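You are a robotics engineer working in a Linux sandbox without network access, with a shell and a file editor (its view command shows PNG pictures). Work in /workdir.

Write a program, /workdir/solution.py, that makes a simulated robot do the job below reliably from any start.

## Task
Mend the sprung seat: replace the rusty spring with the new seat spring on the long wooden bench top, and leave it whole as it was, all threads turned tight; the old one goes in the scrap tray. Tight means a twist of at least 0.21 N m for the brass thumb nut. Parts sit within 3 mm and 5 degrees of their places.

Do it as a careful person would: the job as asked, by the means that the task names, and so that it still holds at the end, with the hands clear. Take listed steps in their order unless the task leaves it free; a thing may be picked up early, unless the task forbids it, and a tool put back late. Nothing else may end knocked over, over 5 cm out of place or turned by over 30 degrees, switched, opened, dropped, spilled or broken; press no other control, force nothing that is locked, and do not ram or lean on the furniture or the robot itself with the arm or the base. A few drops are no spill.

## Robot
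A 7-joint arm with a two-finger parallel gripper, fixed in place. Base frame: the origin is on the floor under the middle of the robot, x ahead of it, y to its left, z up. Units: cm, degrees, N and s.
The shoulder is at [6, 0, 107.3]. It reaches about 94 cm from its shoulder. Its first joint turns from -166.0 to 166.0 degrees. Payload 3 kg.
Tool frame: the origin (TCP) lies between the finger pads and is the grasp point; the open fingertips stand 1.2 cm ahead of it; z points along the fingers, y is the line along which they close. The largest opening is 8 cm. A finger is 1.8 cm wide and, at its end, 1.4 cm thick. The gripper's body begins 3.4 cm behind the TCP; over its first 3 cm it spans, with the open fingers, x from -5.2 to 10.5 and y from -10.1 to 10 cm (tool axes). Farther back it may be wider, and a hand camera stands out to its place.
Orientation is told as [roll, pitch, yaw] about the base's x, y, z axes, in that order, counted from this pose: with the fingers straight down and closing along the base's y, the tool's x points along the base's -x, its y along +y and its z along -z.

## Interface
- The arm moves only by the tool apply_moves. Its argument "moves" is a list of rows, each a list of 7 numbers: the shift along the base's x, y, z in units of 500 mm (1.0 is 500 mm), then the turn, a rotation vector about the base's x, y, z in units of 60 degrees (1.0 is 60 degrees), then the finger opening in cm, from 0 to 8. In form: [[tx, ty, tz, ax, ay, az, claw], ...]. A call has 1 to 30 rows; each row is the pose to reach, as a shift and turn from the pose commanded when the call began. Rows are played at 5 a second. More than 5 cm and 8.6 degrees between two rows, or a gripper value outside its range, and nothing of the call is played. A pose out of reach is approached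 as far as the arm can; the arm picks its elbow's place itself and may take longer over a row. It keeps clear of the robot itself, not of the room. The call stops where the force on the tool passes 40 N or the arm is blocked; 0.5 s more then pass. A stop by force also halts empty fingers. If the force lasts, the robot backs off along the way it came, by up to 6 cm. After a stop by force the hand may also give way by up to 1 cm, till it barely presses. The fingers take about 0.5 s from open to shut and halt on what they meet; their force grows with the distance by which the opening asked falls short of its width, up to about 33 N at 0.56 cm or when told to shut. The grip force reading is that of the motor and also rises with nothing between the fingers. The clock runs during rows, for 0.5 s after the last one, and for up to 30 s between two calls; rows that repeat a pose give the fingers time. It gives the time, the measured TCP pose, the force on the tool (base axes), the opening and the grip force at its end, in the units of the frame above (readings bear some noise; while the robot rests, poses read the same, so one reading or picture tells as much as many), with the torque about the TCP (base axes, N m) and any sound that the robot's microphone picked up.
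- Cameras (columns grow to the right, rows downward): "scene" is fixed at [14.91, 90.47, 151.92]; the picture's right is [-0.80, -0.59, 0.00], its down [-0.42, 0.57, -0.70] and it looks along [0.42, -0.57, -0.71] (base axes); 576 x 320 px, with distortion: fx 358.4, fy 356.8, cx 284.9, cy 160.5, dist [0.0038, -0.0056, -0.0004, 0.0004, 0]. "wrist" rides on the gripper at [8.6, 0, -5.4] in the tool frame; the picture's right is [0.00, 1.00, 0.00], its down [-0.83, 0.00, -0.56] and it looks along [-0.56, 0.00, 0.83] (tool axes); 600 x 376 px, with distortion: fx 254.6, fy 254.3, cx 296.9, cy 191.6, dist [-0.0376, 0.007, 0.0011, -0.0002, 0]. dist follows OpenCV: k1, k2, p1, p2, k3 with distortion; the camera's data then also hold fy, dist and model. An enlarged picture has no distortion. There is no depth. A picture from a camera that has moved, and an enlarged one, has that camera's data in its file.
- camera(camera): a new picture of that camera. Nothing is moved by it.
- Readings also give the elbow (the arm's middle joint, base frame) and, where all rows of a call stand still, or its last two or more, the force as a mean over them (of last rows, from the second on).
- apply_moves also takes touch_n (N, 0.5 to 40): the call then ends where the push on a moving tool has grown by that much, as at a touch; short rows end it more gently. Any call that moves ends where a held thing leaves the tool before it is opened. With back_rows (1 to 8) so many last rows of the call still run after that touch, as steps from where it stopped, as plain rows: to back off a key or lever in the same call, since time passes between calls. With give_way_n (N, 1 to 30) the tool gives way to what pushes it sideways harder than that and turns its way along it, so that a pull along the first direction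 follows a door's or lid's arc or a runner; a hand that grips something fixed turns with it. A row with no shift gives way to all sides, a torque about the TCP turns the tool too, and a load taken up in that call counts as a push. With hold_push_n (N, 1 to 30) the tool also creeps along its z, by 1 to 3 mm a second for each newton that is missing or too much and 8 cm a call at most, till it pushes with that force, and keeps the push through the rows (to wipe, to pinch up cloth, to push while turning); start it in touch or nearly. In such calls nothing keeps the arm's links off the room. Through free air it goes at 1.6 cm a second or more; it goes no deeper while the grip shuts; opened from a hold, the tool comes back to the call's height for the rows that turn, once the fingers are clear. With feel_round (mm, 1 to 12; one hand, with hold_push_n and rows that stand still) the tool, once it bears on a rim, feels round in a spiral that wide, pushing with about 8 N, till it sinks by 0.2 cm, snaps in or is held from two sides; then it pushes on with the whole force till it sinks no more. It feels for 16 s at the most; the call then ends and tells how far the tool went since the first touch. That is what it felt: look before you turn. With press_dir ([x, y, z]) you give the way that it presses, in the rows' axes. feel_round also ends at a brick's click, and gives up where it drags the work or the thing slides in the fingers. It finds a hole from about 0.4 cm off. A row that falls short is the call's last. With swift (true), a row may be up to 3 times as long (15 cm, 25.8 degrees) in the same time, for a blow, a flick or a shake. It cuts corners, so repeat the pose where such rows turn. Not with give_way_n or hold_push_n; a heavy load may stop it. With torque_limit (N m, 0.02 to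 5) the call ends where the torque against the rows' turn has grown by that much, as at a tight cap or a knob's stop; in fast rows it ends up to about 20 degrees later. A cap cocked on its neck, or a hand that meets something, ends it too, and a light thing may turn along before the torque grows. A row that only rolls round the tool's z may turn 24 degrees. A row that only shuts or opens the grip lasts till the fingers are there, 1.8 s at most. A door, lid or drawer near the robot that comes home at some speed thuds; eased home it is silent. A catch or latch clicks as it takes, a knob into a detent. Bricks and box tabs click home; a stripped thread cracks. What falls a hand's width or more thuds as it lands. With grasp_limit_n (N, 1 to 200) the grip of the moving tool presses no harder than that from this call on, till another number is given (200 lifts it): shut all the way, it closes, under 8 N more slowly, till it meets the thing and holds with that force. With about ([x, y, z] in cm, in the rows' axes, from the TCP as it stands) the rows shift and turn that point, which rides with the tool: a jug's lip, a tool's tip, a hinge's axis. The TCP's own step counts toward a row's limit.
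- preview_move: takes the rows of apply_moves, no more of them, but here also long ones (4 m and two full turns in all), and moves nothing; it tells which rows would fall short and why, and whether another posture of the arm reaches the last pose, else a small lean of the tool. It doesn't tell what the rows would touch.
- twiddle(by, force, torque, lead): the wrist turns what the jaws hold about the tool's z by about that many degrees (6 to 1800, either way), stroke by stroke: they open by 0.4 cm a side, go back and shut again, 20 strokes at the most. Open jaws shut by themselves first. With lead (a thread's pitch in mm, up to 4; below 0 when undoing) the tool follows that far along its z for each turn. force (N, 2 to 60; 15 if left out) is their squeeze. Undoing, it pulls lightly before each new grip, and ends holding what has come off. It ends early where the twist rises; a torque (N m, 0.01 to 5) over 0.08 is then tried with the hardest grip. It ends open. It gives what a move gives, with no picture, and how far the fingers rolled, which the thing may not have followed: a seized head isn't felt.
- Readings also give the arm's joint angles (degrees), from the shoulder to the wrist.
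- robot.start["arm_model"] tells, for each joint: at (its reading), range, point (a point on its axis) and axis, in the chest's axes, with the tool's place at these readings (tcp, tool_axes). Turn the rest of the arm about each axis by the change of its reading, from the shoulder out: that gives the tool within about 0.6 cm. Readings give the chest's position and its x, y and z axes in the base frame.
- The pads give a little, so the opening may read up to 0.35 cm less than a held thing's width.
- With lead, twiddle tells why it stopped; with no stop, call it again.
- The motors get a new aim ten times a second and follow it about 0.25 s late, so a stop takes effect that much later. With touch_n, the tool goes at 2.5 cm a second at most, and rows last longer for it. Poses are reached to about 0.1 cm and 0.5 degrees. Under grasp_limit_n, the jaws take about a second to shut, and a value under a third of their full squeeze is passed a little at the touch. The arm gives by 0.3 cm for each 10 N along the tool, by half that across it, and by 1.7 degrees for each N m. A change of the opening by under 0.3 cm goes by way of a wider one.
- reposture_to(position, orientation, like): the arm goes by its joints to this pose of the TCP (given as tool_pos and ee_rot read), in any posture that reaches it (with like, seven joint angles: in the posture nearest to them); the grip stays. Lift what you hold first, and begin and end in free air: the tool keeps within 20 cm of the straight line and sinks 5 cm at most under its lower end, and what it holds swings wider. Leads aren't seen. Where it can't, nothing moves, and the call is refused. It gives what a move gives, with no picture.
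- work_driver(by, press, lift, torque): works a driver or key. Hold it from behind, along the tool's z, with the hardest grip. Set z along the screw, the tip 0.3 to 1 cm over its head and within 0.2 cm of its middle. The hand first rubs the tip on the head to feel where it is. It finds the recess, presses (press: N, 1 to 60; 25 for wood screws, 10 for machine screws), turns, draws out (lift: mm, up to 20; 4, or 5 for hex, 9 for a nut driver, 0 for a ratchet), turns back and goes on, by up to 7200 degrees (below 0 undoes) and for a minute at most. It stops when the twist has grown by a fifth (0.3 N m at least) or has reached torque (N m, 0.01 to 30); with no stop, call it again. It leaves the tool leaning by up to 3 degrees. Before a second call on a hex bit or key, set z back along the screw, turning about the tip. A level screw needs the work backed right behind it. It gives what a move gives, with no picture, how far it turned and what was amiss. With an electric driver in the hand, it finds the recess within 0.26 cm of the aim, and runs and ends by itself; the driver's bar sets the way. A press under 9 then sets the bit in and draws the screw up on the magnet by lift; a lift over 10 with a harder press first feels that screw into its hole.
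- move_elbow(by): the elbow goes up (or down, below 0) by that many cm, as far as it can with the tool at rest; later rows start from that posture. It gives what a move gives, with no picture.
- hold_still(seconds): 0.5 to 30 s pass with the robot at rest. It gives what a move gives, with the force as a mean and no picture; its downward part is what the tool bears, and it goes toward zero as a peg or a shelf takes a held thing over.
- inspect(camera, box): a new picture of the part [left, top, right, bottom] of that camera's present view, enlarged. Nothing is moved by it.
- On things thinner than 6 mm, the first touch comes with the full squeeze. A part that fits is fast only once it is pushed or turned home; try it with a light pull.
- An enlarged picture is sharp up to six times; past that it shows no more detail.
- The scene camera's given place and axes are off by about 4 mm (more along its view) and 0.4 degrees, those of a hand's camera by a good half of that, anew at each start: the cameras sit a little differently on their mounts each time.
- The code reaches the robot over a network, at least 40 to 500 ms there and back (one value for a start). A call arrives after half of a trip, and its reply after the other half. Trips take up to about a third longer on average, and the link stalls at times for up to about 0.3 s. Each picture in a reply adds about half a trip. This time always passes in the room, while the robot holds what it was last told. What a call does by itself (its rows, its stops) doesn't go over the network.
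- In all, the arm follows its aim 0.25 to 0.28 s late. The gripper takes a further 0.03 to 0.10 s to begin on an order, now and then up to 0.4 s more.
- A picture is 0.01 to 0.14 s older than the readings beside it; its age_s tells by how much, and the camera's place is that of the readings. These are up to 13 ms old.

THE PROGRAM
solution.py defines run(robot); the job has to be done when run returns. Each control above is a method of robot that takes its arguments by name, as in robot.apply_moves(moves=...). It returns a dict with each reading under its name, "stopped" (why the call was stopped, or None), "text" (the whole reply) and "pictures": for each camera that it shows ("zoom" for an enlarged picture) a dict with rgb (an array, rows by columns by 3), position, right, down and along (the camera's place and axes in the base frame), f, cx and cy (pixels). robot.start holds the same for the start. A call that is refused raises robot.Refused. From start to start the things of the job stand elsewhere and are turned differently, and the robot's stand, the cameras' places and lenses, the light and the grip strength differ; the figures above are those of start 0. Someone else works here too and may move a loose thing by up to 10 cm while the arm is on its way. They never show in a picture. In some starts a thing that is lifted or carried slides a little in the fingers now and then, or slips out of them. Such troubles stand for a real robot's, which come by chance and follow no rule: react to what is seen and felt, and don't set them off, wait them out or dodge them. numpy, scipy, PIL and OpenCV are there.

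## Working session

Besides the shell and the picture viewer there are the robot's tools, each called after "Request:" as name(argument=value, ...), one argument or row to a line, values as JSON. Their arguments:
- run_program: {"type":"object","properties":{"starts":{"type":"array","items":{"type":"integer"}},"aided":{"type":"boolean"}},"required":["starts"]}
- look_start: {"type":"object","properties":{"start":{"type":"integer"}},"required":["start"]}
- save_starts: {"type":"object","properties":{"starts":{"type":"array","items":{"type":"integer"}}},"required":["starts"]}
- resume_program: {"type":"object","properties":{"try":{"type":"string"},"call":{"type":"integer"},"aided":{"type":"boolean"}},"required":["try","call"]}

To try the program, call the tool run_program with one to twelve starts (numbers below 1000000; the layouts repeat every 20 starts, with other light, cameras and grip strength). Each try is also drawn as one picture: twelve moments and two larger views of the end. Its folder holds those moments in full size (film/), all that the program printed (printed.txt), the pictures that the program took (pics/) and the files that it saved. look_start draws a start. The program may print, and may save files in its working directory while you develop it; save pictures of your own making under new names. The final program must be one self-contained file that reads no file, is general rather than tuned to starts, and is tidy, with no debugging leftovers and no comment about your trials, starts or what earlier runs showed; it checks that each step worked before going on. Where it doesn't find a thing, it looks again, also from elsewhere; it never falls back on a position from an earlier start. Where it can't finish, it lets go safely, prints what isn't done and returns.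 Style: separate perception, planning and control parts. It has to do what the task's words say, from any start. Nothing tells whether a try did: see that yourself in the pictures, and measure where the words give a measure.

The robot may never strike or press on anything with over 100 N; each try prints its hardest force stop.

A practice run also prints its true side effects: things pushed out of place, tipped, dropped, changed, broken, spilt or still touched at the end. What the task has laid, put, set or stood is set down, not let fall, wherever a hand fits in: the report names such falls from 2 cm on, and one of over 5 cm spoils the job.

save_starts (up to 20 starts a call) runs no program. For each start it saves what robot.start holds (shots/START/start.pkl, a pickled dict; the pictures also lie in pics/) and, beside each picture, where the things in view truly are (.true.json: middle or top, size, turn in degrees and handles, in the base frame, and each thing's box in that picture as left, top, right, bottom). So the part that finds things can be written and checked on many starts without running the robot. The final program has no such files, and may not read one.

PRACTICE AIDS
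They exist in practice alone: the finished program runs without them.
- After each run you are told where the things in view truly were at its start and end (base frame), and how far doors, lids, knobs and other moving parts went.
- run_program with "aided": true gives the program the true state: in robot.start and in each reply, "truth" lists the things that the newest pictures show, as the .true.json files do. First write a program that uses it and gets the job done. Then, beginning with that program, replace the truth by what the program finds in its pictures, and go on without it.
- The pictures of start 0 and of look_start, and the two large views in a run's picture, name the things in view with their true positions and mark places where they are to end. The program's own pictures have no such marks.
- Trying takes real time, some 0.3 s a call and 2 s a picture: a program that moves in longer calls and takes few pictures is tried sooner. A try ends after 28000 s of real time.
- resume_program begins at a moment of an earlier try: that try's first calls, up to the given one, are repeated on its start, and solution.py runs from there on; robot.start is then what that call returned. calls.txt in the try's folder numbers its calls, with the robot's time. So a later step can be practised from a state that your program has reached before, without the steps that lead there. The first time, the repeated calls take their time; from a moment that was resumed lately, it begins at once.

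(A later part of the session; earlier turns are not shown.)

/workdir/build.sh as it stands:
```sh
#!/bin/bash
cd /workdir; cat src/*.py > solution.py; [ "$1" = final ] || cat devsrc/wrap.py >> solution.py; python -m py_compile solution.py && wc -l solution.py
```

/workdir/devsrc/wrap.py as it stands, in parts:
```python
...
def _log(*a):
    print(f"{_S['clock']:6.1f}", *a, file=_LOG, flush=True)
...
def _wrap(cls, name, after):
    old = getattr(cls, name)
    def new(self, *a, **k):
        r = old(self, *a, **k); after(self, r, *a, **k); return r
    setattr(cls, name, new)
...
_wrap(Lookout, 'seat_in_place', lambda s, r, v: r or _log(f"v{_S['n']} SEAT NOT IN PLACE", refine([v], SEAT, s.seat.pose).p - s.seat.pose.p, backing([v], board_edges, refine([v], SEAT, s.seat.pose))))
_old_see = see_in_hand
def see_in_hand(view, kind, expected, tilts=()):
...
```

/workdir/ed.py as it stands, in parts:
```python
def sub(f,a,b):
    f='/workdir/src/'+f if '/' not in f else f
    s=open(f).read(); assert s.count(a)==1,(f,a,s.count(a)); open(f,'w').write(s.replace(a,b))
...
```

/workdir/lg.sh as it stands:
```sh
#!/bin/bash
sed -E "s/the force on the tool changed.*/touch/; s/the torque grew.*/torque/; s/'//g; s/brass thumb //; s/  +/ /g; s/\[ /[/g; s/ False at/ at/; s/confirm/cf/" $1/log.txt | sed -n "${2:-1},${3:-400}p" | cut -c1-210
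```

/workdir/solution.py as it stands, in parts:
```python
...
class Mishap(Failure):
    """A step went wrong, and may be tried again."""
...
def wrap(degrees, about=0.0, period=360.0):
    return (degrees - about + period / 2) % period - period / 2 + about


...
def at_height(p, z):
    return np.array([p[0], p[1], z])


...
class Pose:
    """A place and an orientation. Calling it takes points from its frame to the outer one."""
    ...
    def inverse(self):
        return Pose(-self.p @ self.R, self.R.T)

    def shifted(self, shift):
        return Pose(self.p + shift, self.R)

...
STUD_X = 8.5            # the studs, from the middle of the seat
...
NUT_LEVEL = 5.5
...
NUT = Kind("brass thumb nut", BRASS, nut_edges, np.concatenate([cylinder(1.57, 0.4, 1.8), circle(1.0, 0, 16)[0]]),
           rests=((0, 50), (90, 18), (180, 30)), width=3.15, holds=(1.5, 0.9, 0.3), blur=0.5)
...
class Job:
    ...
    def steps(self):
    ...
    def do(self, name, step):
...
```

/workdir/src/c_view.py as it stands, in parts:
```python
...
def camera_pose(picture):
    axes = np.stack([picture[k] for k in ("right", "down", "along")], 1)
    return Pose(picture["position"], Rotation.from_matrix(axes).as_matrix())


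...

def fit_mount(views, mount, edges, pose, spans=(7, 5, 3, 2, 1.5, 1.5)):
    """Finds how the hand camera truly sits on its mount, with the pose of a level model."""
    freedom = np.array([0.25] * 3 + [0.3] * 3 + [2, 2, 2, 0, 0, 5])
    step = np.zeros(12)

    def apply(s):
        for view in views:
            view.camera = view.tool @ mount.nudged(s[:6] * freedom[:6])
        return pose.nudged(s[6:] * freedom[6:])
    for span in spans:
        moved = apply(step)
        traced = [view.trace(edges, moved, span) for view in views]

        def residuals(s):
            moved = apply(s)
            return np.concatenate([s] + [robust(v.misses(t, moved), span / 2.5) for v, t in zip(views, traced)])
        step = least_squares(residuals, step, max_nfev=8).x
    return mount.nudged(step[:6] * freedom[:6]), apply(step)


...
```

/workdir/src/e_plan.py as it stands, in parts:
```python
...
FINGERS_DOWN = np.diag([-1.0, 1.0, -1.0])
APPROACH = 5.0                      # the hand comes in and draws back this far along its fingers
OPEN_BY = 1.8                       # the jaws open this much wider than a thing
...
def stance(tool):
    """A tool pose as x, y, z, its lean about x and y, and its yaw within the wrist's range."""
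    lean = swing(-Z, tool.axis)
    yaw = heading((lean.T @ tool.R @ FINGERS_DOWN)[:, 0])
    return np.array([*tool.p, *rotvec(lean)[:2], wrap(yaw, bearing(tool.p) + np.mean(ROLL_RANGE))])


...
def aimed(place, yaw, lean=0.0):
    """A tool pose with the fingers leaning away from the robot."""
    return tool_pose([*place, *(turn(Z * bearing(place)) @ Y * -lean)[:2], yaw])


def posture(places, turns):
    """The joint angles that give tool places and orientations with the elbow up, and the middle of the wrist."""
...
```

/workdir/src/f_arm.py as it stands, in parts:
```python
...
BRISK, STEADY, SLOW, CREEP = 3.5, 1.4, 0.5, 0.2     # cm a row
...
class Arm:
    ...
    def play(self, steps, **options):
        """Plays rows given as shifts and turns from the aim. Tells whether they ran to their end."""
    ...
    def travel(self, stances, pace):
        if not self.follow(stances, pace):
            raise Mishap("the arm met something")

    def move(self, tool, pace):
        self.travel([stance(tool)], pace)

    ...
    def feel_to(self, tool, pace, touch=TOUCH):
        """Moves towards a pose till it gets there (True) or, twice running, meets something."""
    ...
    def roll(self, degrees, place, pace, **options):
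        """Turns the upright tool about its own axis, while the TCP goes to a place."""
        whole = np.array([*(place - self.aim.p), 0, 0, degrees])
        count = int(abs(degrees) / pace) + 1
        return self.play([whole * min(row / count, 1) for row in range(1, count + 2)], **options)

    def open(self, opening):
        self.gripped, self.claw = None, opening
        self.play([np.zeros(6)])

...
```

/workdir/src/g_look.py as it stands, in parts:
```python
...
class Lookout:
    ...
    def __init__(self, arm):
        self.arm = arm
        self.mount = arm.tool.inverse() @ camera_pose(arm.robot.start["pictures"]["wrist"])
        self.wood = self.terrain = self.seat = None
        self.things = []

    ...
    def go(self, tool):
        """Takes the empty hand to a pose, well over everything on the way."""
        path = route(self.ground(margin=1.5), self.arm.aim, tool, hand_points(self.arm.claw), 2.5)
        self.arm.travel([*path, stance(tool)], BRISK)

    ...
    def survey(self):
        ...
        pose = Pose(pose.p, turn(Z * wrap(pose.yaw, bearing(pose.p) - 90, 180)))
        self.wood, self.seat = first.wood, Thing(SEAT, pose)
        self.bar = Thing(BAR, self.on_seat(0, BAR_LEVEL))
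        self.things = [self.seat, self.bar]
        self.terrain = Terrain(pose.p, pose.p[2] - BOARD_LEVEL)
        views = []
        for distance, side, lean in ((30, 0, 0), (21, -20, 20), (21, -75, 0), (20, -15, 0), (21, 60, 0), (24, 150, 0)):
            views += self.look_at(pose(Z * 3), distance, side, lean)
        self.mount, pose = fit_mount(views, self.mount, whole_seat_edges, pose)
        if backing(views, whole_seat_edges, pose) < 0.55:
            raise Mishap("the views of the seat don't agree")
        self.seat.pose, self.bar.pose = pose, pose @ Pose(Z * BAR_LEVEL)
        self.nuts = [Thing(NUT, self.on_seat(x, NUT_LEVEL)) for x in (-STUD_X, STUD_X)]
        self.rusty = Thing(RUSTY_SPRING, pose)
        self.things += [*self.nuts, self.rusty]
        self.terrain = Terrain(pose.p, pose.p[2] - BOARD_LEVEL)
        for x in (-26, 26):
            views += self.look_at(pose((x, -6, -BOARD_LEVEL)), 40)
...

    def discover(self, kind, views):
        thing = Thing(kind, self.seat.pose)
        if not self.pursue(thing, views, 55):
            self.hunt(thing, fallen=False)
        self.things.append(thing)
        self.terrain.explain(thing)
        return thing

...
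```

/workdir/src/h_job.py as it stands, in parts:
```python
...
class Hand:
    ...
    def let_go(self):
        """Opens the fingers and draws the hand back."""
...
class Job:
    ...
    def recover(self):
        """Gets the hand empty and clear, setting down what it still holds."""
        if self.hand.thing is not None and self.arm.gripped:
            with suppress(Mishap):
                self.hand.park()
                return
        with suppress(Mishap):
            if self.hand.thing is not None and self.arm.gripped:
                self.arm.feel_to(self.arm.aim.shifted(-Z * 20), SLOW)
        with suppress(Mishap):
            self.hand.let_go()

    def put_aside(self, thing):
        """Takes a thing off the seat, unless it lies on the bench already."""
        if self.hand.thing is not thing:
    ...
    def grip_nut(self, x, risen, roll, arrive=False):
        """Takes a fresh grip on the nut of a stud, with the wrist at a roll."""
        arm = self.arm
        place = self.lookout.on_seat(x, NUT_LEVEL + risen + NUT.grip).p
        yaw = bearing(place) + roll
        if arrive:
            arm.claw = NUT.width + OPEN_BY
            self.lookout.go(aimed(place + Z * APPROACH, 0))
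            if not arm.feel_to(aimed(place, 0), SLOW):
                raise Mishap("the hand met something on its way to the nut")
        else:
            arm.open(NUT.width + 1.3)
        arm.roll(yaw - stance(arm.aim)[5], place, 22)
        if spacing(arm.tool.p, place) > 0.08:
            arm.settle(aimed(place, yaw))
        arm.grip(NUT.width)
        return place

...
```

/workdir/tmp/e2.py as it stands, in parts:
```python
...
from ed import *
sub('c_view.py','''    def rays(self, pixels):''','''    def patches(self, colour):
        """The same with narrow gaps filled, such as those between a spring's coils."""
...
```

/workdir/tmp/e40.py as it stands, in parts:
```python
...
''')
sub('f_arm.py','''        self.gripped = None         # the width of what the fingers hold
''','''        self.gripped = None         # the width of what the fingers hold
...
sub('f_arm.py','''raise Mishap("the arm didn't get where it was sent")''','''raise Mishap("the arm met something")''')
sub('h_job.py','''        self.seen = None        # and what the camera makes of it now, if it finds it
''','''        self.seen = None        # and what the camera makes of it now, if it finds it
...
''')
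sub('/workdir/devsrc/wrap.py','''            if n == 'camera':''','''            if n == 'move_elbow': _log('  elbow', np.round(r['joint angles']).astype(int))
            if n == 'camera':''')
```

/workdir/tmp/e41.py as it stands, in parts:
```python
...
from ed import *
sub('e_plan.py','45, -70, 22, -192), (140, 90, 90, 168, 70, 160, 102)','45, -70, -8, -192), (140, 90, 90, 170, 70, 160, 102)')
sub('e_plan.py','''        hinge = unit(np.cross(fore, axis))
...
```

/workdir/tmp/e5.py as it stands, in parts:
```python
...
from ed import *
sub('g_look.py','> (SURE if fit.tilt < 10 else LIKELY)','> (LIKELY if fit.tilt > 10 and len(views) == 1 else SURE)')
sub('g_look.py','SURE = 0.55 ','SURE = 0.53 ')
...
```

Request:
run_program(
  starts=[106,107,108,109,110,111,112,113,114,115,116,117],
  aided=true,
)

```text
start 106: the program ran to its end; ended at 129 s after 81 calls; force stops 1, the hardest at 40 N; side effects: none; picture: runs/029_start106/film.png
truly, at the start (base frame, cm): sprung seat middle [61.1, 10.9, 80.4], turned -94.0 degrees; seat spring middle [61.6, 19.4, 82.1], turned -94.0 degrees; seat spring middle [62.2, 34.8, 76.5], turned 56.0 degrees; seat spring middle [60.5, 2.5, 82.1], turned -94.0 degrees; mounting bar middle [61.1, 10.9, 86.2], turned -94.0 degrees; brass thumb nut middle [61.6, 19.4, 86.0], turned -94.0 degrees; brass thumb nut middle [60.5, 2.5, 86.0], turned -94.0 degrees; rusty spring middle [61.1, 10.9, 82.1], turned -94.0 degrees; scrap tray top [51.7, -23.8, 74.4], turned -120.0 degrees; tension spring middle [44.7, 11.5, 74.9], turned -103.0 degrees
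truly, at the end (base frame, cm): sprung seat middle [60.9, 11.0, 80.4], turned -93.0 degrees; seat spring middle [62.2, 34.8, 76.5], turned 56.0 degrees; seat spring middle [60.5, 2.5, 82.1], turned -93.0 degrees; mounting bar middle [60.9, 11.0, 86.2], turned -93.0 degrees; brass thumb nut middle [61.4, 19.5, 86.1], turned -172.0 degrees; brass thumb nut middle [60.5, 2.5, 86.0], turned -93.0 degrees; rusty spring middle [60.9, 11.0, 82.1], turned -93.0 degrees; scrap tray top [51.7, -23.8, 74.4], turned -120.0 degrees
take the first nut off: the arm doesn't reach there
take the first nut off: the arm doesn't reach there
take the first nut off: the arm doesn't reach there
take the first nut off: the arm doesn't reach there
take the first nut off: the arm doesn't reach there
take the first nut off: the arm doesn't reach there
take the first nut off: the arm doesn't reach there
take the first nut off: the arm doesn't reach there
take the first nut off: the arm doesn't reach there
take the first nut off: the arm doesn't reach there
Stopped: it went wrong again and again. Not done: take the first nut off; take the second nut off; lift the bar off; put the rusty spring in the scrap tray; fit the new spring; put the bar back; screw the first nut on; screw the second nut on; tighten the first nut; tighten the second nut; check the work.

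start 107: the program ran to its end; ended at 891 s after 470 calls; force stops 0; side effects: none; picture: runs/029_start107/film.png
truly, at the start (base frame, cm): sprung seat middle [60.3, 15.7, 80.4], turned -96.0 degrees; seat spring middle [61.2, 24.1, 82.1], turned -96.0 degrees; seat spring middle [51.1, 45.2, 76.5], turned -18.0 degrees; seat spring middle [59.4, 7.2, 82.1], turned -96.0 degrees; mounting bar middle [60.3, 15.7, 86.2], turned -96.0 degrees; brass thumb nut middle [61.2, 24.1, 86.0], turned -96.0 degrees; brass thumb nut middle [59.4, 7.2, 86.0], turned -96.0 degrees; rusty spring middle [60.3, 15.7, 82.1], turned -96.0 degrees; scrap tray top [53.1, -13.3, 74.4], turned -95.0 degrees; tension spring middle [39.7, 21.5, 74.9], turned -103.0 degrees
truly, at the end (base frame, cm): sprung seat middle [60.3, 15.6, 80.4], turned -95.0 degrees; seat spring middle [61.1, 24.1, 82.1], turned -95.0 degrees; seat spring middle [60.4, 15.7, 82.1], turned -12.0 degrees; seat spring middle [59.4, 7.2, 82.1], turned -95.0 degrees; mounting bar middle [60.3, 15.6, 86.2], turned -95.0 degrees; brass thumb nut middle [61.1, 24.1, 86.0], turned -41.0 degrees; brass thumb nut middle [59.5, 7.2, 86.0], turned -49.0 degrees; rusty spring middle [53.1, -13.4, 76.9], turned -125.0 degrees; scrap tray top [53.2, -13.3, 74.4], turned -95.0 degrees; tension spring middle [39.7, 21.5, 74.9], turned -103.0 degrees; scrap tray middle [53.2, -13.3, 75.2], turned -95.0 degrees; leaflet middle [87.7, 12.6, 87.3], turned -92.0 degrees
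screw the first nut on: it slipped out of the fingers
screw the first nut on: it slipped out of the fingers
The seat is mended.

start 108: the program ran to its end; ended at 820 s after 433 calls; force stops 0; side effects: none; picture: runs/029_start108/film.png
truly, at the start (base frame, cm): sprung seat middle [56.0, 26.3, 80.4], turned -99.0 degrees; seat spring middle [57.2, 34.7, 82.1], turned -99.0 degrees; seat spring middle [55.9, 51.4, 76.5], turned -152.0 degrees; seat spring middle [54.7, 17.9, 82.1], turned -99.0 degrees; mounting bar middle [56.0, 26.3, 86.2], turned -99.0 degrees; brass thumb nut middle [57.2, 34.7, 86.0], turned -99.0 degrees; brass thumb nut middle [54.7, 17.9, 86.0], turned -99.0 degrees; rusty spring middle [56.0, 26.3, 82.1], turned -99.0 degrees; scrap tray top [58.0, -12.1, 74.4], turned -108.0 degrees; tension spring middle [39.7, 26.5, 74.9], turned -103.0 degrees; scrap tray middle [58.0, -12.1, 75.2], turned -108.0 degrees
truly, at the end (base frame, cm): sprung seat middle [56.0, 26.2, 80.4], turned -98.0 degrees; seat spring middle [57.2, 34.6, 82.1], turned -98.0 degrees; seat spring middle [56.0, 26.3, 82.1], turned -150.0 degrees; seat spring middle [54.7, 17.8, 82.1], turned -98.0 degrees; mounting bar middle [56.0, 26.3, 86.2], turned -99.0 degrees; brass thumb nut middle [57.2, 34.7, 86.0], turned -44.0 degrees; brass thumb nut middle [54.7, 17.8, 86.0], turned -51.0 degrees; rusty spring middle [58.0, -12.1, 76.9], turned -118.0 degrees; scrap tray top [58.0, -12.1, 74.4], turned -108.0 degrees; tension spring middle [39.7, 26.5, 74.9], turned -103.0 degrees; leaflet middle [83.2, 17.6, 87.3], turned -94.0 degrees
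The seat is mended.

start 109: the program ran to its end; ended at 987 s after 462 calls; force stops 1, the hardest at 40 N; side effects: none; picture: runs/029_start109/film.png
truly, at the start (base frame, cm): sprung seat middle [60.1, 3.6, 80.4], turned -87.0 degrees; seat spring middle [59.6, 12.1, 82.1], turned -87.0 degrees; seat spring middle [65.8, 26.2, 76.5], turned -147.0 degrees; seat spring middle [60.5, -4.9, 82.1], turned -87.0 degrees; mounting bar middle [60.1, 3.6, 86.2], turned -87.0 degrees; brass thumb nut middle [59.6, 12.1, 86.0], turned -87.0 degrees; brass thumb nut middle [60.5, -4.9, 86.0], turned -87.0 degrees; rusty spring middle [60.1, 3.6, 82.1], turned -87.0 degrees; scrap tray top [60.6, -26.3, 74.4], turned -94.0 degrees; tension spring middle [39.7, 11.5, 74.9], turned -103.0 degrees
truly, at the end (base frame, cm): sprung seat middle [60.0, 3.6, 80.4], turned -87.0 degrees; seat spring middle [59.6, 12.1, 82.1], turned -87.0 degrees; seat spring middle [60.1, 3.6, 82.1], turned -144.0 degrees; seat spring middle [60.5, -4.9, 82.1], turned -87.0 degrees; mounting bar middle [60.0, 3.7, 86.2], turned -87.0 degrees; brass thumb nut middle [59.6, 12.1, 86.0], turned -38.0 degrees; brass thumb nut middle [60.4, -4.9, 86.0], turned -32.0 degrees; rusty spring middle [60.7, -26.4, 76.9], turned -64.0 degrees; scrap tray top [60.6, -26.3, 74.4], turned -94.0 degrees; tension spring middle [39.7, 11.5, 74.9], turned -103.0 degrees; leaflet middle [84.9, 1.0, 87.3], turned -90.0 degrees; scrap tray middle [60.6, -26.3, 75.2], turned -94.0 degrees
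The seat is mended.

start 110: the program ran to its end; ended at 835 s after 452 calls; force stops 0; side effects: none; picture: runs/029_start110/film.png
truly, at the start (base frame, cm): sprung seat middle [57.5, 44.6, 80.4], turned -95.0 degrees; seat spring middle [58.2, 53.1, 82.1], turned -95.0 degrees; seat spring middle [53.1, 69.8, 76.5], turned 59.0 degrees; seat spring middle [56.7, 36.1, 82.1], turned -95.0 degrees; mounting bar middle [57.5, 44.6, 86.2], turned -95.0 degrees; brass thumb nut middle [58.2, 53.1, 86.0], turned -95.0 degrees; brass thumb nut middle [56.7, 36.1, 86.0], turned -95.0 degrees; rusty spring middle [57.5, 44.6, 82.1], turned -95.0 degrees; scrap tray top [62.8, 15.6, 74.4], turned -101.0 degrees
truly, at the end (base frame, cm): sprung seat middle [57.4, 44.6, 80.4], turned -95.0 degrees; seat spring middle [58.1, 53.1, 82.1], turned -95.0 degrees; seat spring middle [57.4, 44.6, 82.1], turned 24.0 degrees; seat spring middle [56.7, 36.1, 82.1], turned -95.0 degrees; mounting bar middle [57.3, 44.6, 86.2], turned -95.0 degrees; brass thumb nut middle [58.1, 53.1, 86.0], turned -41.0 degrees; brass thumb nut middle [56.7, 36.1, 86.0], turned -40.0 degrees; rusty spring middle [62.8, 15.6, 76.9], turned -121.0 degrees; scrap tray top [62.8, 15.6, 74.4], turned -101.0 degrees; tension spring middle [39.7, 51.5, 74.9], turned -103.0 degrees; scrap tray middle [62.8, 15.6, 75.2], turned -101.0 degrees; leaflet middle [84.7, 53.4, 87.3], turned -95.0 degrees
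The seat is mended.

start 111: the program ran to its end; ended at 1019 s after 537 calls; force stops 0; side effects: none; picture: runs/029_start111/film.png
truly, at the start (base frame, cm): sprung seat middle [57.5, 6.2, 80.4], turned -79.0 degrees; seat spring middle [55.9, 14.5, 82.1], turned -79.0 degrees; seat spring middle [62.4, 35.4, 76.5], turned -92.0 degrees; seat spring middle [59.0, -2.2, 82.1], turned -79.0 degrees; mounting bar middle [57.5, 6.2, 86.2], turned -79.0 degrees; brass thumb nut middle [55.9, 14.5, 86.0], turned -79.0 degrees; brass thumb nut middle [59.0, -2.2, 86.0], turned -79.0 degrees; rusty spring middle [57.5, 6.2, 82.1], turned -79.0 degrees; scrap tray top [65.0, -21.5, 74.4], turned -77.0 degrees; tension spring middle [39.7, 11.5, 74.9], turned -103.0 degrees
truly, at the end (base frame, cm): sprung seat middle [57.4, 6.2, 80.4], turned -79.0 degrees; seat spring middle [55.9, 14.6, 82.1], turned -79.0 degrees; seat spring middle [57.4, 6.3, 82.1], turned -122.0 degrees; seat spring middle [59.0, -2.1, 82.1], turned -80.0 degrees; mounting bar middle [57.4, 6.3, 86.2], turned -80.0 degrees; brass thumb nut middle [55.9, 14.6, 86.0], turned -24.0 degrees; brass thumb nut middle [59.0, -2.1, 86.0], turned -14.0 degrees; rusty spring middle [65.1, -21.6, 76.9], turned -53.0 degrees; scrap tray top [65.1, -21.5, 74.4], turned -77.0 degrees; tension spring middle [39.7, 11.5, 74.9], turned -103.0 degrees; leaflet middle [85.5, 2.7, 87.3], turned -90.0 degrees; scrap tray middle [65.1, -21.5, 75.2], turned -77.0 degrees
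take the second nut off: it slipped out of the fingers
take the second nut off: it doesn't stand upright
put the rusty spring in the scrap tray: it slipped out of the fingers
screw the second nut on: it slipped out of the fingers
The seat is mended.

start 112: the program ran to its end; ended at 1143 s after 559 calls; force stops 0; side effects: none; picture: runs/029_start112/film.png
truly, at the start (base frame, cm): sprung seat middle [61.5, 29.7, 80.4], turned -83.0 degrees; seat spring middle [60.5, 38.2, 82.1], turned -83.0 degrees; seat spring middle [66.4, 54.0, 76.5], turned 155.0 degrees; seat spring middle [62.6, 21.3, 82.1], turned -83.0 degrees; mounting bar middle [61.5, 29.7, 86.2], turned -83.0 degrees; brass thumb nut middle [60.5, 38.2, 86.0], turned -83.0 degrees; brass thumb nut middle [62.6, 21.3, 86.0], turned -83.0 degrees; rusty spring middle [61.5, 29.7, 82.1], turned -83.0 degrees; scrap tray top [54.4, -0.6, 74.4], turned -126.0 degrees; scrap tray middle [54.4, -0.6, 75.2], turned -126.0 degrees
truly, at the end (base frame, cm): sprung seat middle [61.5, 29.7, 80.4], turned -83.0 degrees; seat spring middle [60.5, 38.1, 82.1], turned -83.0 degrees; seat spring middle [61.5, 29.8, 82.1], turned 109.0 degrees; seat spring middle [62.5, 21.3, 82.1], turned -83.0 degrees; mounting bar middle [61.5, 29.8, 86.2], turned -83.0 degrees; brass thumb nut middle [60.5, 38.1, 86.0], turned -31.0 degrees; brass thumb nut middle [62.5, 21.3, 86.0], turned -37.0 degrees; rusty spring middle [54.4, -0.7, 76.9], turned -56.0 degrees; scrap tray top [54.4, -0.6, 74.4], turned -126.0 degrees; tension spring middle [44.7, 36.5, 74.9], turned -103.0 degrees; scrap tray middle [54.4, -0.6, 75.2], turned -126.0 degrees; leaflet middle [89.9, 36.9, 87.3],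 turned -85.0 degrees
fit the new spring: it slipped out of the fingers
fit the new spring: it slipped out of the fingers
fit the new spring: it can't be put on from this grip
fit the new spring: it can't be put on from this grip
fit the new spring: it can't be put on from this grip
screw the second nut on: it slipped out of the fingers
The seat is mended.

start 113: the program ran to its end; ended at 810 s after 431 calls; force stops 0; side effects: none; picture: runs/029_start113/film.png
truly, at the start (base frame, cm): sprung seat middle [57.4, 3.3, 80.4], turned -91.0 degrees; seat spring middle [57.6, 11.8, 82.1], turned -91.0 degrees; seat spring middle [60.0, 33.1, 76.5], turned -6.0 degrees; seat spring middle [57.2, -5.2, 82.1], turned -91.0 degrees; mounting bar middle [57.4, 3.3, 86.2], turned -91.0 degrees; brass thumb nut middle [57.6, 11.8, 86.0], turned -91.0 degrees; brass thumb nut middle [57.2, -5.2, 86.0], turned -91.0 degrees; rusty spring middle [57.4, 3.3, 82.1], turned -91.0 degrees; scrap tray top [59.0, -27.5, 74.4], turned -73.0 degrees; tension spring middle [39.7, 11.5, 74.9], turned -103.0 degrees; leaflet middle [81.3, -6.1, 87.3], turned -89.0 degrees
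truly, at the end (base frame, cm): sprung seat middle [57.4, 3.3, 80.4], turned -91.0 degrees; seat spring middle [57.6, 11.8, 82.1], turned -91.0 degrees; seat spring middle [57.4, 3.4, 82.1], turned -8.0 degrees; seat spring middle [57.2, -5.1, 82.1], turned -91.0 degrees; mounting bar middle [57.4, 3.4, 86.2], turned -92.0 degrees; brass thumb nut middle [57.6, 11.8, 86.0], turned -38.0 degrees; brass thumb nut middle [57.2, -5.2, 86.0], turned -45.0 degrees; rusty spring middle [59.1, -27.4, 76.9], turned -123.0 degrees; scrap tray top [59.0, -27.5, 74.4], turned -73.0 degrees; tension spring middle [39.7, 11.5, 74.9], turned -103.0 degrees; leaflet middle [81.3, -6.1, 87.3], turned -89.0 degrees; scrap tray middle [59.0, -27.5, 75.2], turned -73.0 degrees
The seat is mended.

start 114: the program ran to its end; ended at 856 s after 460 calls; force stops 0; side effects: none; picture: runs/029_start114/film.png
truly, at the start (base frame, cm): sprung seat middle [65.3, 19.7, 80.4], turned -79.0 degrees; seat spring middle [63.6, 28.0, 82.1], turned -79.0 degrees; seat spring middle [49.5, 56.2, 76.5], turned 150.0 degrees; seat spring middle [66.9, 11.4, 82.1], turned -79.0 degrees; mounting bar middle [65.3, 19.7, 86.2], turned -79.0 degrees; brass thumb nut middle [63.6, 28.0, 86.0], turned -79.0 degrees; brass thumb nut middle [66.9, 11.4, 86.0], turned -79.0 degrees; rusty spring middle [65.3, 19.7, 82.1], turned -79.0 degrees; scrap tray top [68.1, -9.6, 74.4], turned -100.0 degrees; tension spring middle [44.7, 26.5, 74.9], turned -103.0 degrees; scrap tray middle [68.1, -9.6, 75.2], turned -100.0 degrees
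truly, at the end (base frame, cm): sprung seat middle [65.3, 19.7, 80.4], turned -79.0 degrees; seat spring middle [63.6, 28.0, 82.1], turned -79.0 degrees; seat spring middle [65.3, 19.8, 82.1], turned 170.0 degrees; seat spring middle [67.0, 11.4, 82.1], turned -78.0 degrees; mounting bar middle [65.3, 19.7, 86.2], turned -79.0 degrees; brass thumb nut middle [63.6, 28.0, 86.0], turned -26.0 degrees; brass thumb nut middle [67.0, 11.3, 86.0], turned -31.0 degrees; rusty spring middle [68.1, -9.6, 76.9], turned -60.0 degrees; scrap tray top [68.1, -9.6, 74.4], turned -100.0 degrees; tension spring middle [44.7, 26.5, 74.9], turned -103.0 degrees; leaflet middle [92.3, 19.6, 87.3], turned -88.0 degrees; scrap tray middle [68.1, -9.6, 75.2], turned -100.0 degrees
The seat is mended.

start 115: the program ran to its end; ended at 904 s after 444 calls; force stops 0; side effects: none; picture: runs/029_start115/film.png
truly, at the start (base frame, cm): sprung seat middle [57.6, 17.3, 80.4], turned -97.0 degrees; seat spring middle [58.7, 25.8, 82.1], turned -97.0 degrees; seat spring middle [62.0, 39.2, 76.5], turned -87.0 degrees; seat spring middle [56.5, 8.9, 82.1], turned -97.0 degrees; mounting bar middle [57.6, 17.3, 86.2], turned -97.0 degrees; brass thumb nut middle [58.7, 25.8, 86.0], turned -97.0 degrees; brass thumb nut middle [56.5, 8.9, 86.0], turned -97.0 degrees; rusty spring middle [57.6, 17.3, 82.1], turned -97.0 degrees; scrap tray top [50.3, -13.5, 74.4], turned -66.0 degrees; scrap tray middle [50.3, -13.5, 75.2], turned -66.0 degrees
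truly, at the end (base frame, cm): sprung seat middle [57.5, 17.3, 80.4], turned -97.0 degrees; seat spring middle [58.7, 25.7, 82.1], turned -97.0 degrees; seat spring middle [57.6, 17.3, 82.1], turned -94.0 degrees; seat spring middle [56.5, 8.9, 82.1], turned -97.0 degrees; mounting bar middle [57.6, 17.3, 86.2], turned -97.0 degrees; brass thumb nut middle [58.6, 25.7, 86.0], turned -46.0 degrees; brass thumb nut middle [56.5, 8.9, 86.0], turned -36.0 degrees; rusty spring middle [50.4, -13.5, 76.9], turned -126.0 degrees; scrap tray top [50.4, -13.5, 74.4], turned -66.0 degrees; tension spring middle [39.7, 21.5, 74.9], turned -103.0 degrees; scrap tray middle [50.4, -13.5, 75.2], turned -66.0 degrees; leaflet middle [84.6, 12.2, 87.3], turned -95.0 degrees
The seat is mended.

start 116: the program ran to its end; ended at 917 s after 448 calls; force stops 0; side effects: none; picture: runs/029_start116/film.png
truly, at the start (base frame, cm): sprung seat middle [60.2, 34.8, 80.4], turned -89.0 degrees; seat spring middle [60.0, 43.3, 82.1], turned -89.0 degrees; seat spring middle [56.9, 67.3, 76.5], turned 50.0 degrees; seat spring middle [60.5, 26.3, 82.1], turned -89.0 degrees; mounting bar middle [60.2, 34.8, 86.2], turned -89.0 degrees; brass thumb nut middle [60.0, 43.3, 86.0], turned -89.0 degrees; brass thumb nut middle [60.5, 26.3, 86.0], turned -89.0 degrees; rusty spring middle [60.2, 34.8, 82.1], turned -89.0 degrees; scrap tray top [53.8, 6.6, 74.4], turned -91.0 degrees; tension spring middle [39.7, 41.5, 74.9], turned -103.0 degrees
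truly, at the end (base frame, cm): sprung seat middle [60.3, 34.8, 80.4], turned -88.0 degrees; seat spring middle [60.0, 43.3, 82.1], turned -88.0 degrees; seat spring middle [60.2, 34.9, 82.1], turned 50.0 degrees; seat spring middle [60.5, 26.3, 82.1], turned -88.0 degrees; mounting bar middle [60.2, 34.9, 86.2], turned -89.0 degrees; brass thumb nut middle [60.0, 43.3, 86.0], turned -39.0 degrees; brass thumb nut middle [60.5, 26.3, 86.0], turned -26.0 degrees; rusty spring middle [53.7, 6.6, 76.9], turned -111.0 degrees; scrap tray top [53.8, 6.6, 74.4], turned -91.0 degrees; tension spring middle [39.7, 41.5, 74.9], turned -103.0 degrees; scrap tray middle [53.8, 6.6, 75.2], turned -91.0 degrees; leaflet middle [85.5, 46.7, 87.3], turned -92.0 degrees
The seat is mended.

start 117: the program ran to its end; ended at 831 s after 442 calls; force stops 0; side effects: none; picture: runs/029_start117/film.png
truly, at the start (base frame, cm): sprung seat middle [64.3, 39.1, 80.4], turned -102.0 degrees; seat spring middle [66.1, 47.4, 82.1], turned -102.0 degrees; seat spring middle [65.1, 65.1, 76.5], turned -145.0 degrees; seat spring middle [62.6, 30.8, 82.1], turned -102.0 degrees; mounting bar middle [64.3, 39.1, 86.2], turned -102.0 degrees; brass thumb nut middle [66.1, 47.4, 86.0], turned -102.0 degrees; brass thumb nut middle [62.6, 30.8, 86.0], turned -102.0 degrees; rusty spring middle [64.3, 39.1, 82.1], turned -102.0 degrees; scrap tray top [51.0, 11.1, 74.4], turned -79.0 degrees; scrap tray middle [51.0, 11.1, 75.2], turned -79.0 degrees; tension spring middle [44.7, 46.5, 74.9], turned -103.0 degrees
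truly, at the end (base frame, cm): sprung seat middle [64.3, 39.1, 80.4], turned -102.0 degrees; seat spring middle [66.1, 47.4, 82.1], turned -102.0 degrees; seat spring middle [64.4, 39.1, 82.1], turned -76.0 degrees; seat spring middle [62.6, 30.8, 82.1], turned -102.0 degrees; mounting bar middle [64.3, 39.1, 86.2], turned -101.0 degrees; brass thumb nut middle [66.0, 47.4, 86.0], turned -46.0 degrees; brass thumb nut middle [62.6, 30.8, 86.0], turned -58.0 degrees; rusty spring middle [50.9, 11.2, 76.9], turned -119.0 degrees; scrap tray top [51.0, 11.2, 74.4], turned -79.0 degrees; tension spring middle [44.7, 46.5, 74.9], turned -103.0 degrees; scrap tray middle [51.0, 11.2, 75.2], turned -79.0 degrees; leaflet middle [92.6, 48.4, 87.3], turned -89.0 degrees
fit the new spring: it can't be put on from this grip
The seat is mended.
```

```bash
cd /workdir && ./lg.sh runs/029_start106 1 18; sed -n 28,48p runs/029_start106/calls.txt | tr '\n' ';'; echo; grep -n -B6 -A4 "passed its limit" runs/029_start109/log.txt | cut -c1-200; grep -c elbow runs/029_*/log.txt | tr '\n' ' '
```

```text
 0.0 == find the parts
 45.0 v12 cf new seat spring True 0.71 at[62.16 34.81 76.11] tilt0/0 err[-0.04 0.01 -0.39]
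 62.6 v15 cf scrap tray True 0.81 at[51.63 -23.81 74.01] tilt0/None err[-0.07 -0.01 -0.39] dyaw-0.0
 62.6 survey seat [61.05 10.94 79.21] -93.6
 62.6 == take the first nut off
 74.8 move {} [61.61, 19.47, 86.35] [0.0, -0.1, -15.4] F [0.8, 1.5, 1.0] T 0.46 op 5.0 row 2: the force on the tool passed its limit at 40 N (the 
 83.2 move {} [61.48, 19.48, 86.47] [0.2, -0.1, -88.4] F [-0.8, 0.2, 0.4] T 0.03 op 4.42 ts allow a turn about the tools z of: [320.0, 0.0] chest p
 84.1 move {} [61.48, 19.48, 86.47] [0.2, -0.1, -88.4] F [0.2, -0.8, 0.2] T -0.02 op 4.42 ts allow a turn about the tools z of: [320.0, 0.0] chest p
!! take the first nut off: the arm doesnt reach there
 85.2 elbow [-50 88 89 113 -89 88 -209]
 87.9 elbow [-50 90 96 112 -88 96 -209]
 88.8 move {} [61.36, 19.49, 91.57] [0.2, 0.0, -88.3] F [0.7, 0.1, -0.5] T -0.01 op 4.42 ts allow a turn about the tools z of: [320.0, 0.0] chest p
!! take the first nut off: the arm doesnt reach there
 90.0 elbow [-50 87 94 113 -86 93 -208]
 92.8 elbow [-49 88 101 111 -84 99 -209]
 93.7 move {} [61.21, 19.25, 96.49] [0.2, -0.1, -87.9] F [0.2, -0.8, -0.2] T 0.0 op 4.42 ts allow a turn about the tools z of: [330.0, 0.0] chest p
!! take the first nut off: the arm doesnt reach there
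 94.7 elbow [-48 94 104 111 -88 104 -209]
28 59.1 s apply_moves;29 59.3 s camera;30 62.6 s apply_moves;31 62.8 s camera;32 68.6 s apply_moves;33 68.8 s camera;34 70.6 s apply_moves;35 73.8 s apply_moves;36 74.8 s apply_moves;37 76.1 s apply_moves;38 80.3 s apply_moves;39 81.8 s apply_moves;40 83.2 s apply_moves;41 84.1 s apply_moves;42 85.2 s move_elbow;43 86.8 s apply_moves;44 87.9 s move_elbow;45 88.8 s apply_moves;46 90.0 s move_elbow;47 91.7 s apply_moves;48 92.8 s move_elbow;
86- 580.2 v71 grip [ 0.01 -0.01  0.03] 1.0 0.91 False at[59.6  12.11 88.85] tilt0/0 err[ 0.    0.01 -0.25]
87- 585.3   move {'touch_n': 6.0} [59.66, 12.09, 88.57] [0.0, 0.1, -0.1] F [-0.1, 0.9, 0.1] T 0.03 op 3.06 row 9: the force on the tool changed by as much as was aske
88- 586.9   move {'touch_n': 6.0} [59.66, 12.09, 88.57] [0.0, 0.2, -0.1] F [-2.0, 2.1, 1.4] T -0.02 op 3.06 row 3: the force on the tool changed by as much as was aske
89- 586.9 v72 grip [0.03 0.01 0.02] 0.0 0.92 False at[59.6  12.11 86.46] tilt0/0 err[-0.    0.01 -0.24]
90- 586.9 lowered -0.01 off [-0.01  0.02 -0.  ]
91- 595.0 v74 confirm brass thumb nut True 0.82 at[59.53 12.1  86.46] tilt0/0 err[-0.07 -0.   -0.24]
92: 668.7   move {} [59.7, 12.09, 86.33] [0.0, 0.4, 15.6] F [0.5, -0.1, 0.4] T 0.01 op 4.43 row 6: the force on the tool passed its limit at 40 N (the 
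93- 697.7   move {'torque_limit': 0.15} [59.51, 12.1, 86.36] [0.0, -0.1, -8.7] F [-0.4, 0.8, 0.0] T -0.1 op 3.06 row 23: the torque grew by the amount asked; the commanded 
94- 706.9 == screw the second nut on
95- 715.8 v79 confirm brass thumb nut True 0.83 at[ 45.98 -22.36  74.61] tilt0/0 err[-0.02  0.04 -0.29]
96- 720.2 v80 confirm brass thumb nut True 0.92 at[ 45.99 -22.37  74.61] tilt0/0 err[-0.01  0.03 -0.29]
runs/029_start106/log.txt:20 runs/029_start107/log.txt:2 runs/029_start108/log.txt:0 runs/029_start109/log.txt:0 runs/029_start110/log.txt:0 runs/029_start111/log.txt:1 runs/029_start112/log.txt:1 runs/029_start113/log.txt:1 runs/029_start114/log.txt:2 runs/029_start115/log.txt:2 runs/029_start116/log.txt:2 runs/029_start117/log.txt:1 
```

```bash
cd /workdir && cat > tmp/e42.py <<'E'
import sys; sys.path.insert(0,'/workdir')
from ed import *
sub('c_view.py','''def fit_mount(views, mount, edges, pose, spans=(7, 5, 3, 2, 1.5, 1.5)):
    """Finds how the hand camera truly sits on its mount, with the pose of a level model."""
    freedom = np.array([0.25] * 3 + [0.3] * 3 + [2, 2, 2, 0, 0, 5])
    step = np.zeros(12)
''','''def fit_mount(views, mount, edges, pose, height=None, spans=(7, 5, 3, 2, 1.5, 1.5)):
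    """Finds how the hand camera truly sits on its mount, with the pose of a level model whose height may be known."""
    freedom = np.array([0.25] * 3 + [0.3] * 3 + [2, 2, 2 * (height is None), 0, 0, 5])
    step = np.zeros(12)
    if height is not None:
        step[2], pose = (pose.p[2] - height) / freedom[2], Pose(at_height(pose.p, height), pose.R)
''')
sub('g_look.py','''        self.mount, pose = fit_mount(views, self.mount, whole_seat_edges, pose)
        if backing''','''        self.mount, self.seat.pose = fit_mount(views, self.mount, whole_seat_edges, pose)
        self.mount, pose = fit_mount(views, self.mount, whole_seat_edges, self.seat.pose, self.feel_board_height())
        if backing''')
sub('g_look.py','''    def discover(self''','''    def feel_board_height(self):
        """The height of the seat's board, from touching the bar with the fingertips on both sides of a nut."""
        arm, seat = self.arm, self.seat.pose
        tool = aimed(seat((-STUD_X, 0, NUT_LEVEL + FINGERTIP)), seat.yaw + 90)
        arm.claw = NUT.width + OPEN_BY
        self.go(tool.shifted(Z * APPROACH))
        if not arm.feel_to(tool.shifted(Z), SLOW) or arm.feel_to(tool.shifted(-Z), CREEP):
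            raise Mishap("the bar isn't felt where it is seen")
        height = arm.tool.p[2] - FINGERTIP - NUT_LEVEL
        arm.move(tool.shifted(Z * APPROACH), STEADY)
        arm.claw = 8.0
        return height

    def discover(self''')
sub('e_plan.py','''APPROACH = 5.0 ''','''FINGERTIP = 1.2                     # ahead of the TCP
APPROACH = 5.0 ''')
sub('h_job.py','''        arm.roll(yaw - stance(arm.aim)[5], place, 22)
''','''        if not arm.roll(yaw - stance(arm.aim)[5], place, 22):
            raise Mishap("the open hand doesn't turn round the nut")
''')
sub('h_job.py','''            self.hand.let_go()

    def put_aside''','''            self.hand.let_go()
            self.arm.unwind()

    def put_aside''')
sub('f_arm.py','''    def open(self''','''    def unwind(self):
        """Turns the wrist back, higher up, if it is a whole turn off the posture that the plans count on."""
        off = self.reading["joint angles"][6] - posture(self.aim.p, self.aim.R)[0][6]
        if abs(off) > 180:
            self.play([np.eye(6)[2] * 2.5 * row for row in range(1, 5)])
            self.roll(360 * np.sign(off), self.aim.p, 22)

    def open(self''')
sub('/workdir/devsrc/wrap.py','''_old_see = see''','''_wrap(Lookout, 'feel_board_height', lambda s, r: _log('felt', round(r, 2), 'seen', s.seat.pose.p[2].round(2)))
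_old_see = see''')
E
python tmp/e42.py; ./build.sh; cat > devsrc/scen4.py <<'E'


def _scenario(robot):
    job = Job(robot); arm = job.arm
    arm.claw = 4.4
    _log(arm.reading['joint angles'])
    arm.unwind(); _log('unwound', arm.reading['joint angles'], arm.stopped)
    for p in ((50, 10, 105), (60, 19, 95), (45, -10, 95)):
        try: arm.travel([stance(aimed(np.array(p, float), 0))], BRISK)
        except Mishap as m: _log(m)
        _log(arm.reading['joint angles'])
_run = _scenario
E
cat devsrc/scen4.py >> solution.py; python - <<'E'
import re
s=open('/workdir/solution.py').read()
s=s.replace('self.mount = arm.tool.inverse() @ camera_pose(arm.robot.start["pictures"]["wrist"])','self.mount = None')
open('/workdir/solution.py','w').write(s)
E
```

```text
1750 solution.py
```

Request:
resume_program(
  try="029_start106",
  call=43,
  aided=true,
)

```text
start 106: the program ran to its end; ended at 101 s after 5 calls; force stops 1, the hardest at 40 N; side effects: none; picture: runs/030_start106/film.png
truly, at the start (base frame, cm): sprung seat middle [61.1, 10.9, 80.4], turned -94.0 degrees; seat spring middle [61.6, 19.4, 82.1], turned -94.0 degrees; seat spring middle [62.2, 34.8, 76.5], turned 56.0 degrees; seat spring middle [60.5, 2.5, 82.1], turned -94.0 degrees; mounting bar middle [61.1, 10.9, 86.2], turned -94.0 degrees; brass thumb nut middle [61.6, 19.4, 86.0], turned -94.0 degrees; brass thumb nut middle [60.5, 2.5, 86.0], turned -94.0 degrees; rusty spring middle [61.1, 10.9, 82.1], turned -94.0 degrees; scrap tray top [51.7, -23.8, 74.4], turned -120.0 degrees; tension spring middle [44.7, 11.5, 74.9], turned -103.0 degrees
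truly, at the end (base frame, cm): sprung seat middle [61.1, 10.9, 80.4], turned -94.0 degrees; seat spring middle [61.6, 19.4, 82.1], turned -94.0 degrees; seat spring middle [62.2, 34.8, 76.5], turned 56.0 degrees; seat spring middle [60.5, 2.5, 82.1], turned -94.0 degrees; mounting bar middle [61.1, 10.9, 86.2], turned -94.0 degrees; brass thumb nut middle [61.6, 19.4, 86.1], turned -173.0 degrees; brass thumb nut middle [60.5, 2.5, 86.0], turned -94.0 degrees; rusty spring middle [61.1, 10.9, 82.1], turned -94.0 degrees; scrap tray top [51.7, -23.8, 74.4], turned -120.0 degrees; scrap tray middle [51.7, -23.8, 75.2], turned -120.0 degrees; tension spring middle [44.7, 11.5, 74.9], turned -103.0 degrees; large bobbin middle [57.7, -48.5, 76.1], turned -90.0 degrees
```

```bash
cd /workdir && cut -c1-200 runs/030_start106/log.txt; cat runs/030_start106/printed.txt | tail -5
```

```text
   0.0 [-45.8, 50.9, 73.5, 114.0, -56.5, 62.5, -208.7]
  92.1 unwound [3.5, 11.0, 16.3, 114.0, -3.5, 55.6, 118.5] 
  95.8 [2.1, -15.7, 10.2, 138.9, 3.4, 56.4, 10.0]
  97.7 [5.5, 13.0, 14.2, 121.2, -4.3, 46.1, 22.5]
 100.6 [-11.3, -13.9, -3.2, 154.1, -0.9, 39.6, -13.7]
 100.6 end
```

```bash
cd /workdir && cat > devsrc/scen5.py <<'E'


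def _scenario(robot):
    job = Job(robot)
    job.do(*job.steps()[0])
_run = _scenario
E
./build.sh; cat devsrc/scen5.py >> solution.py
```

```text
1750 solution.py
```

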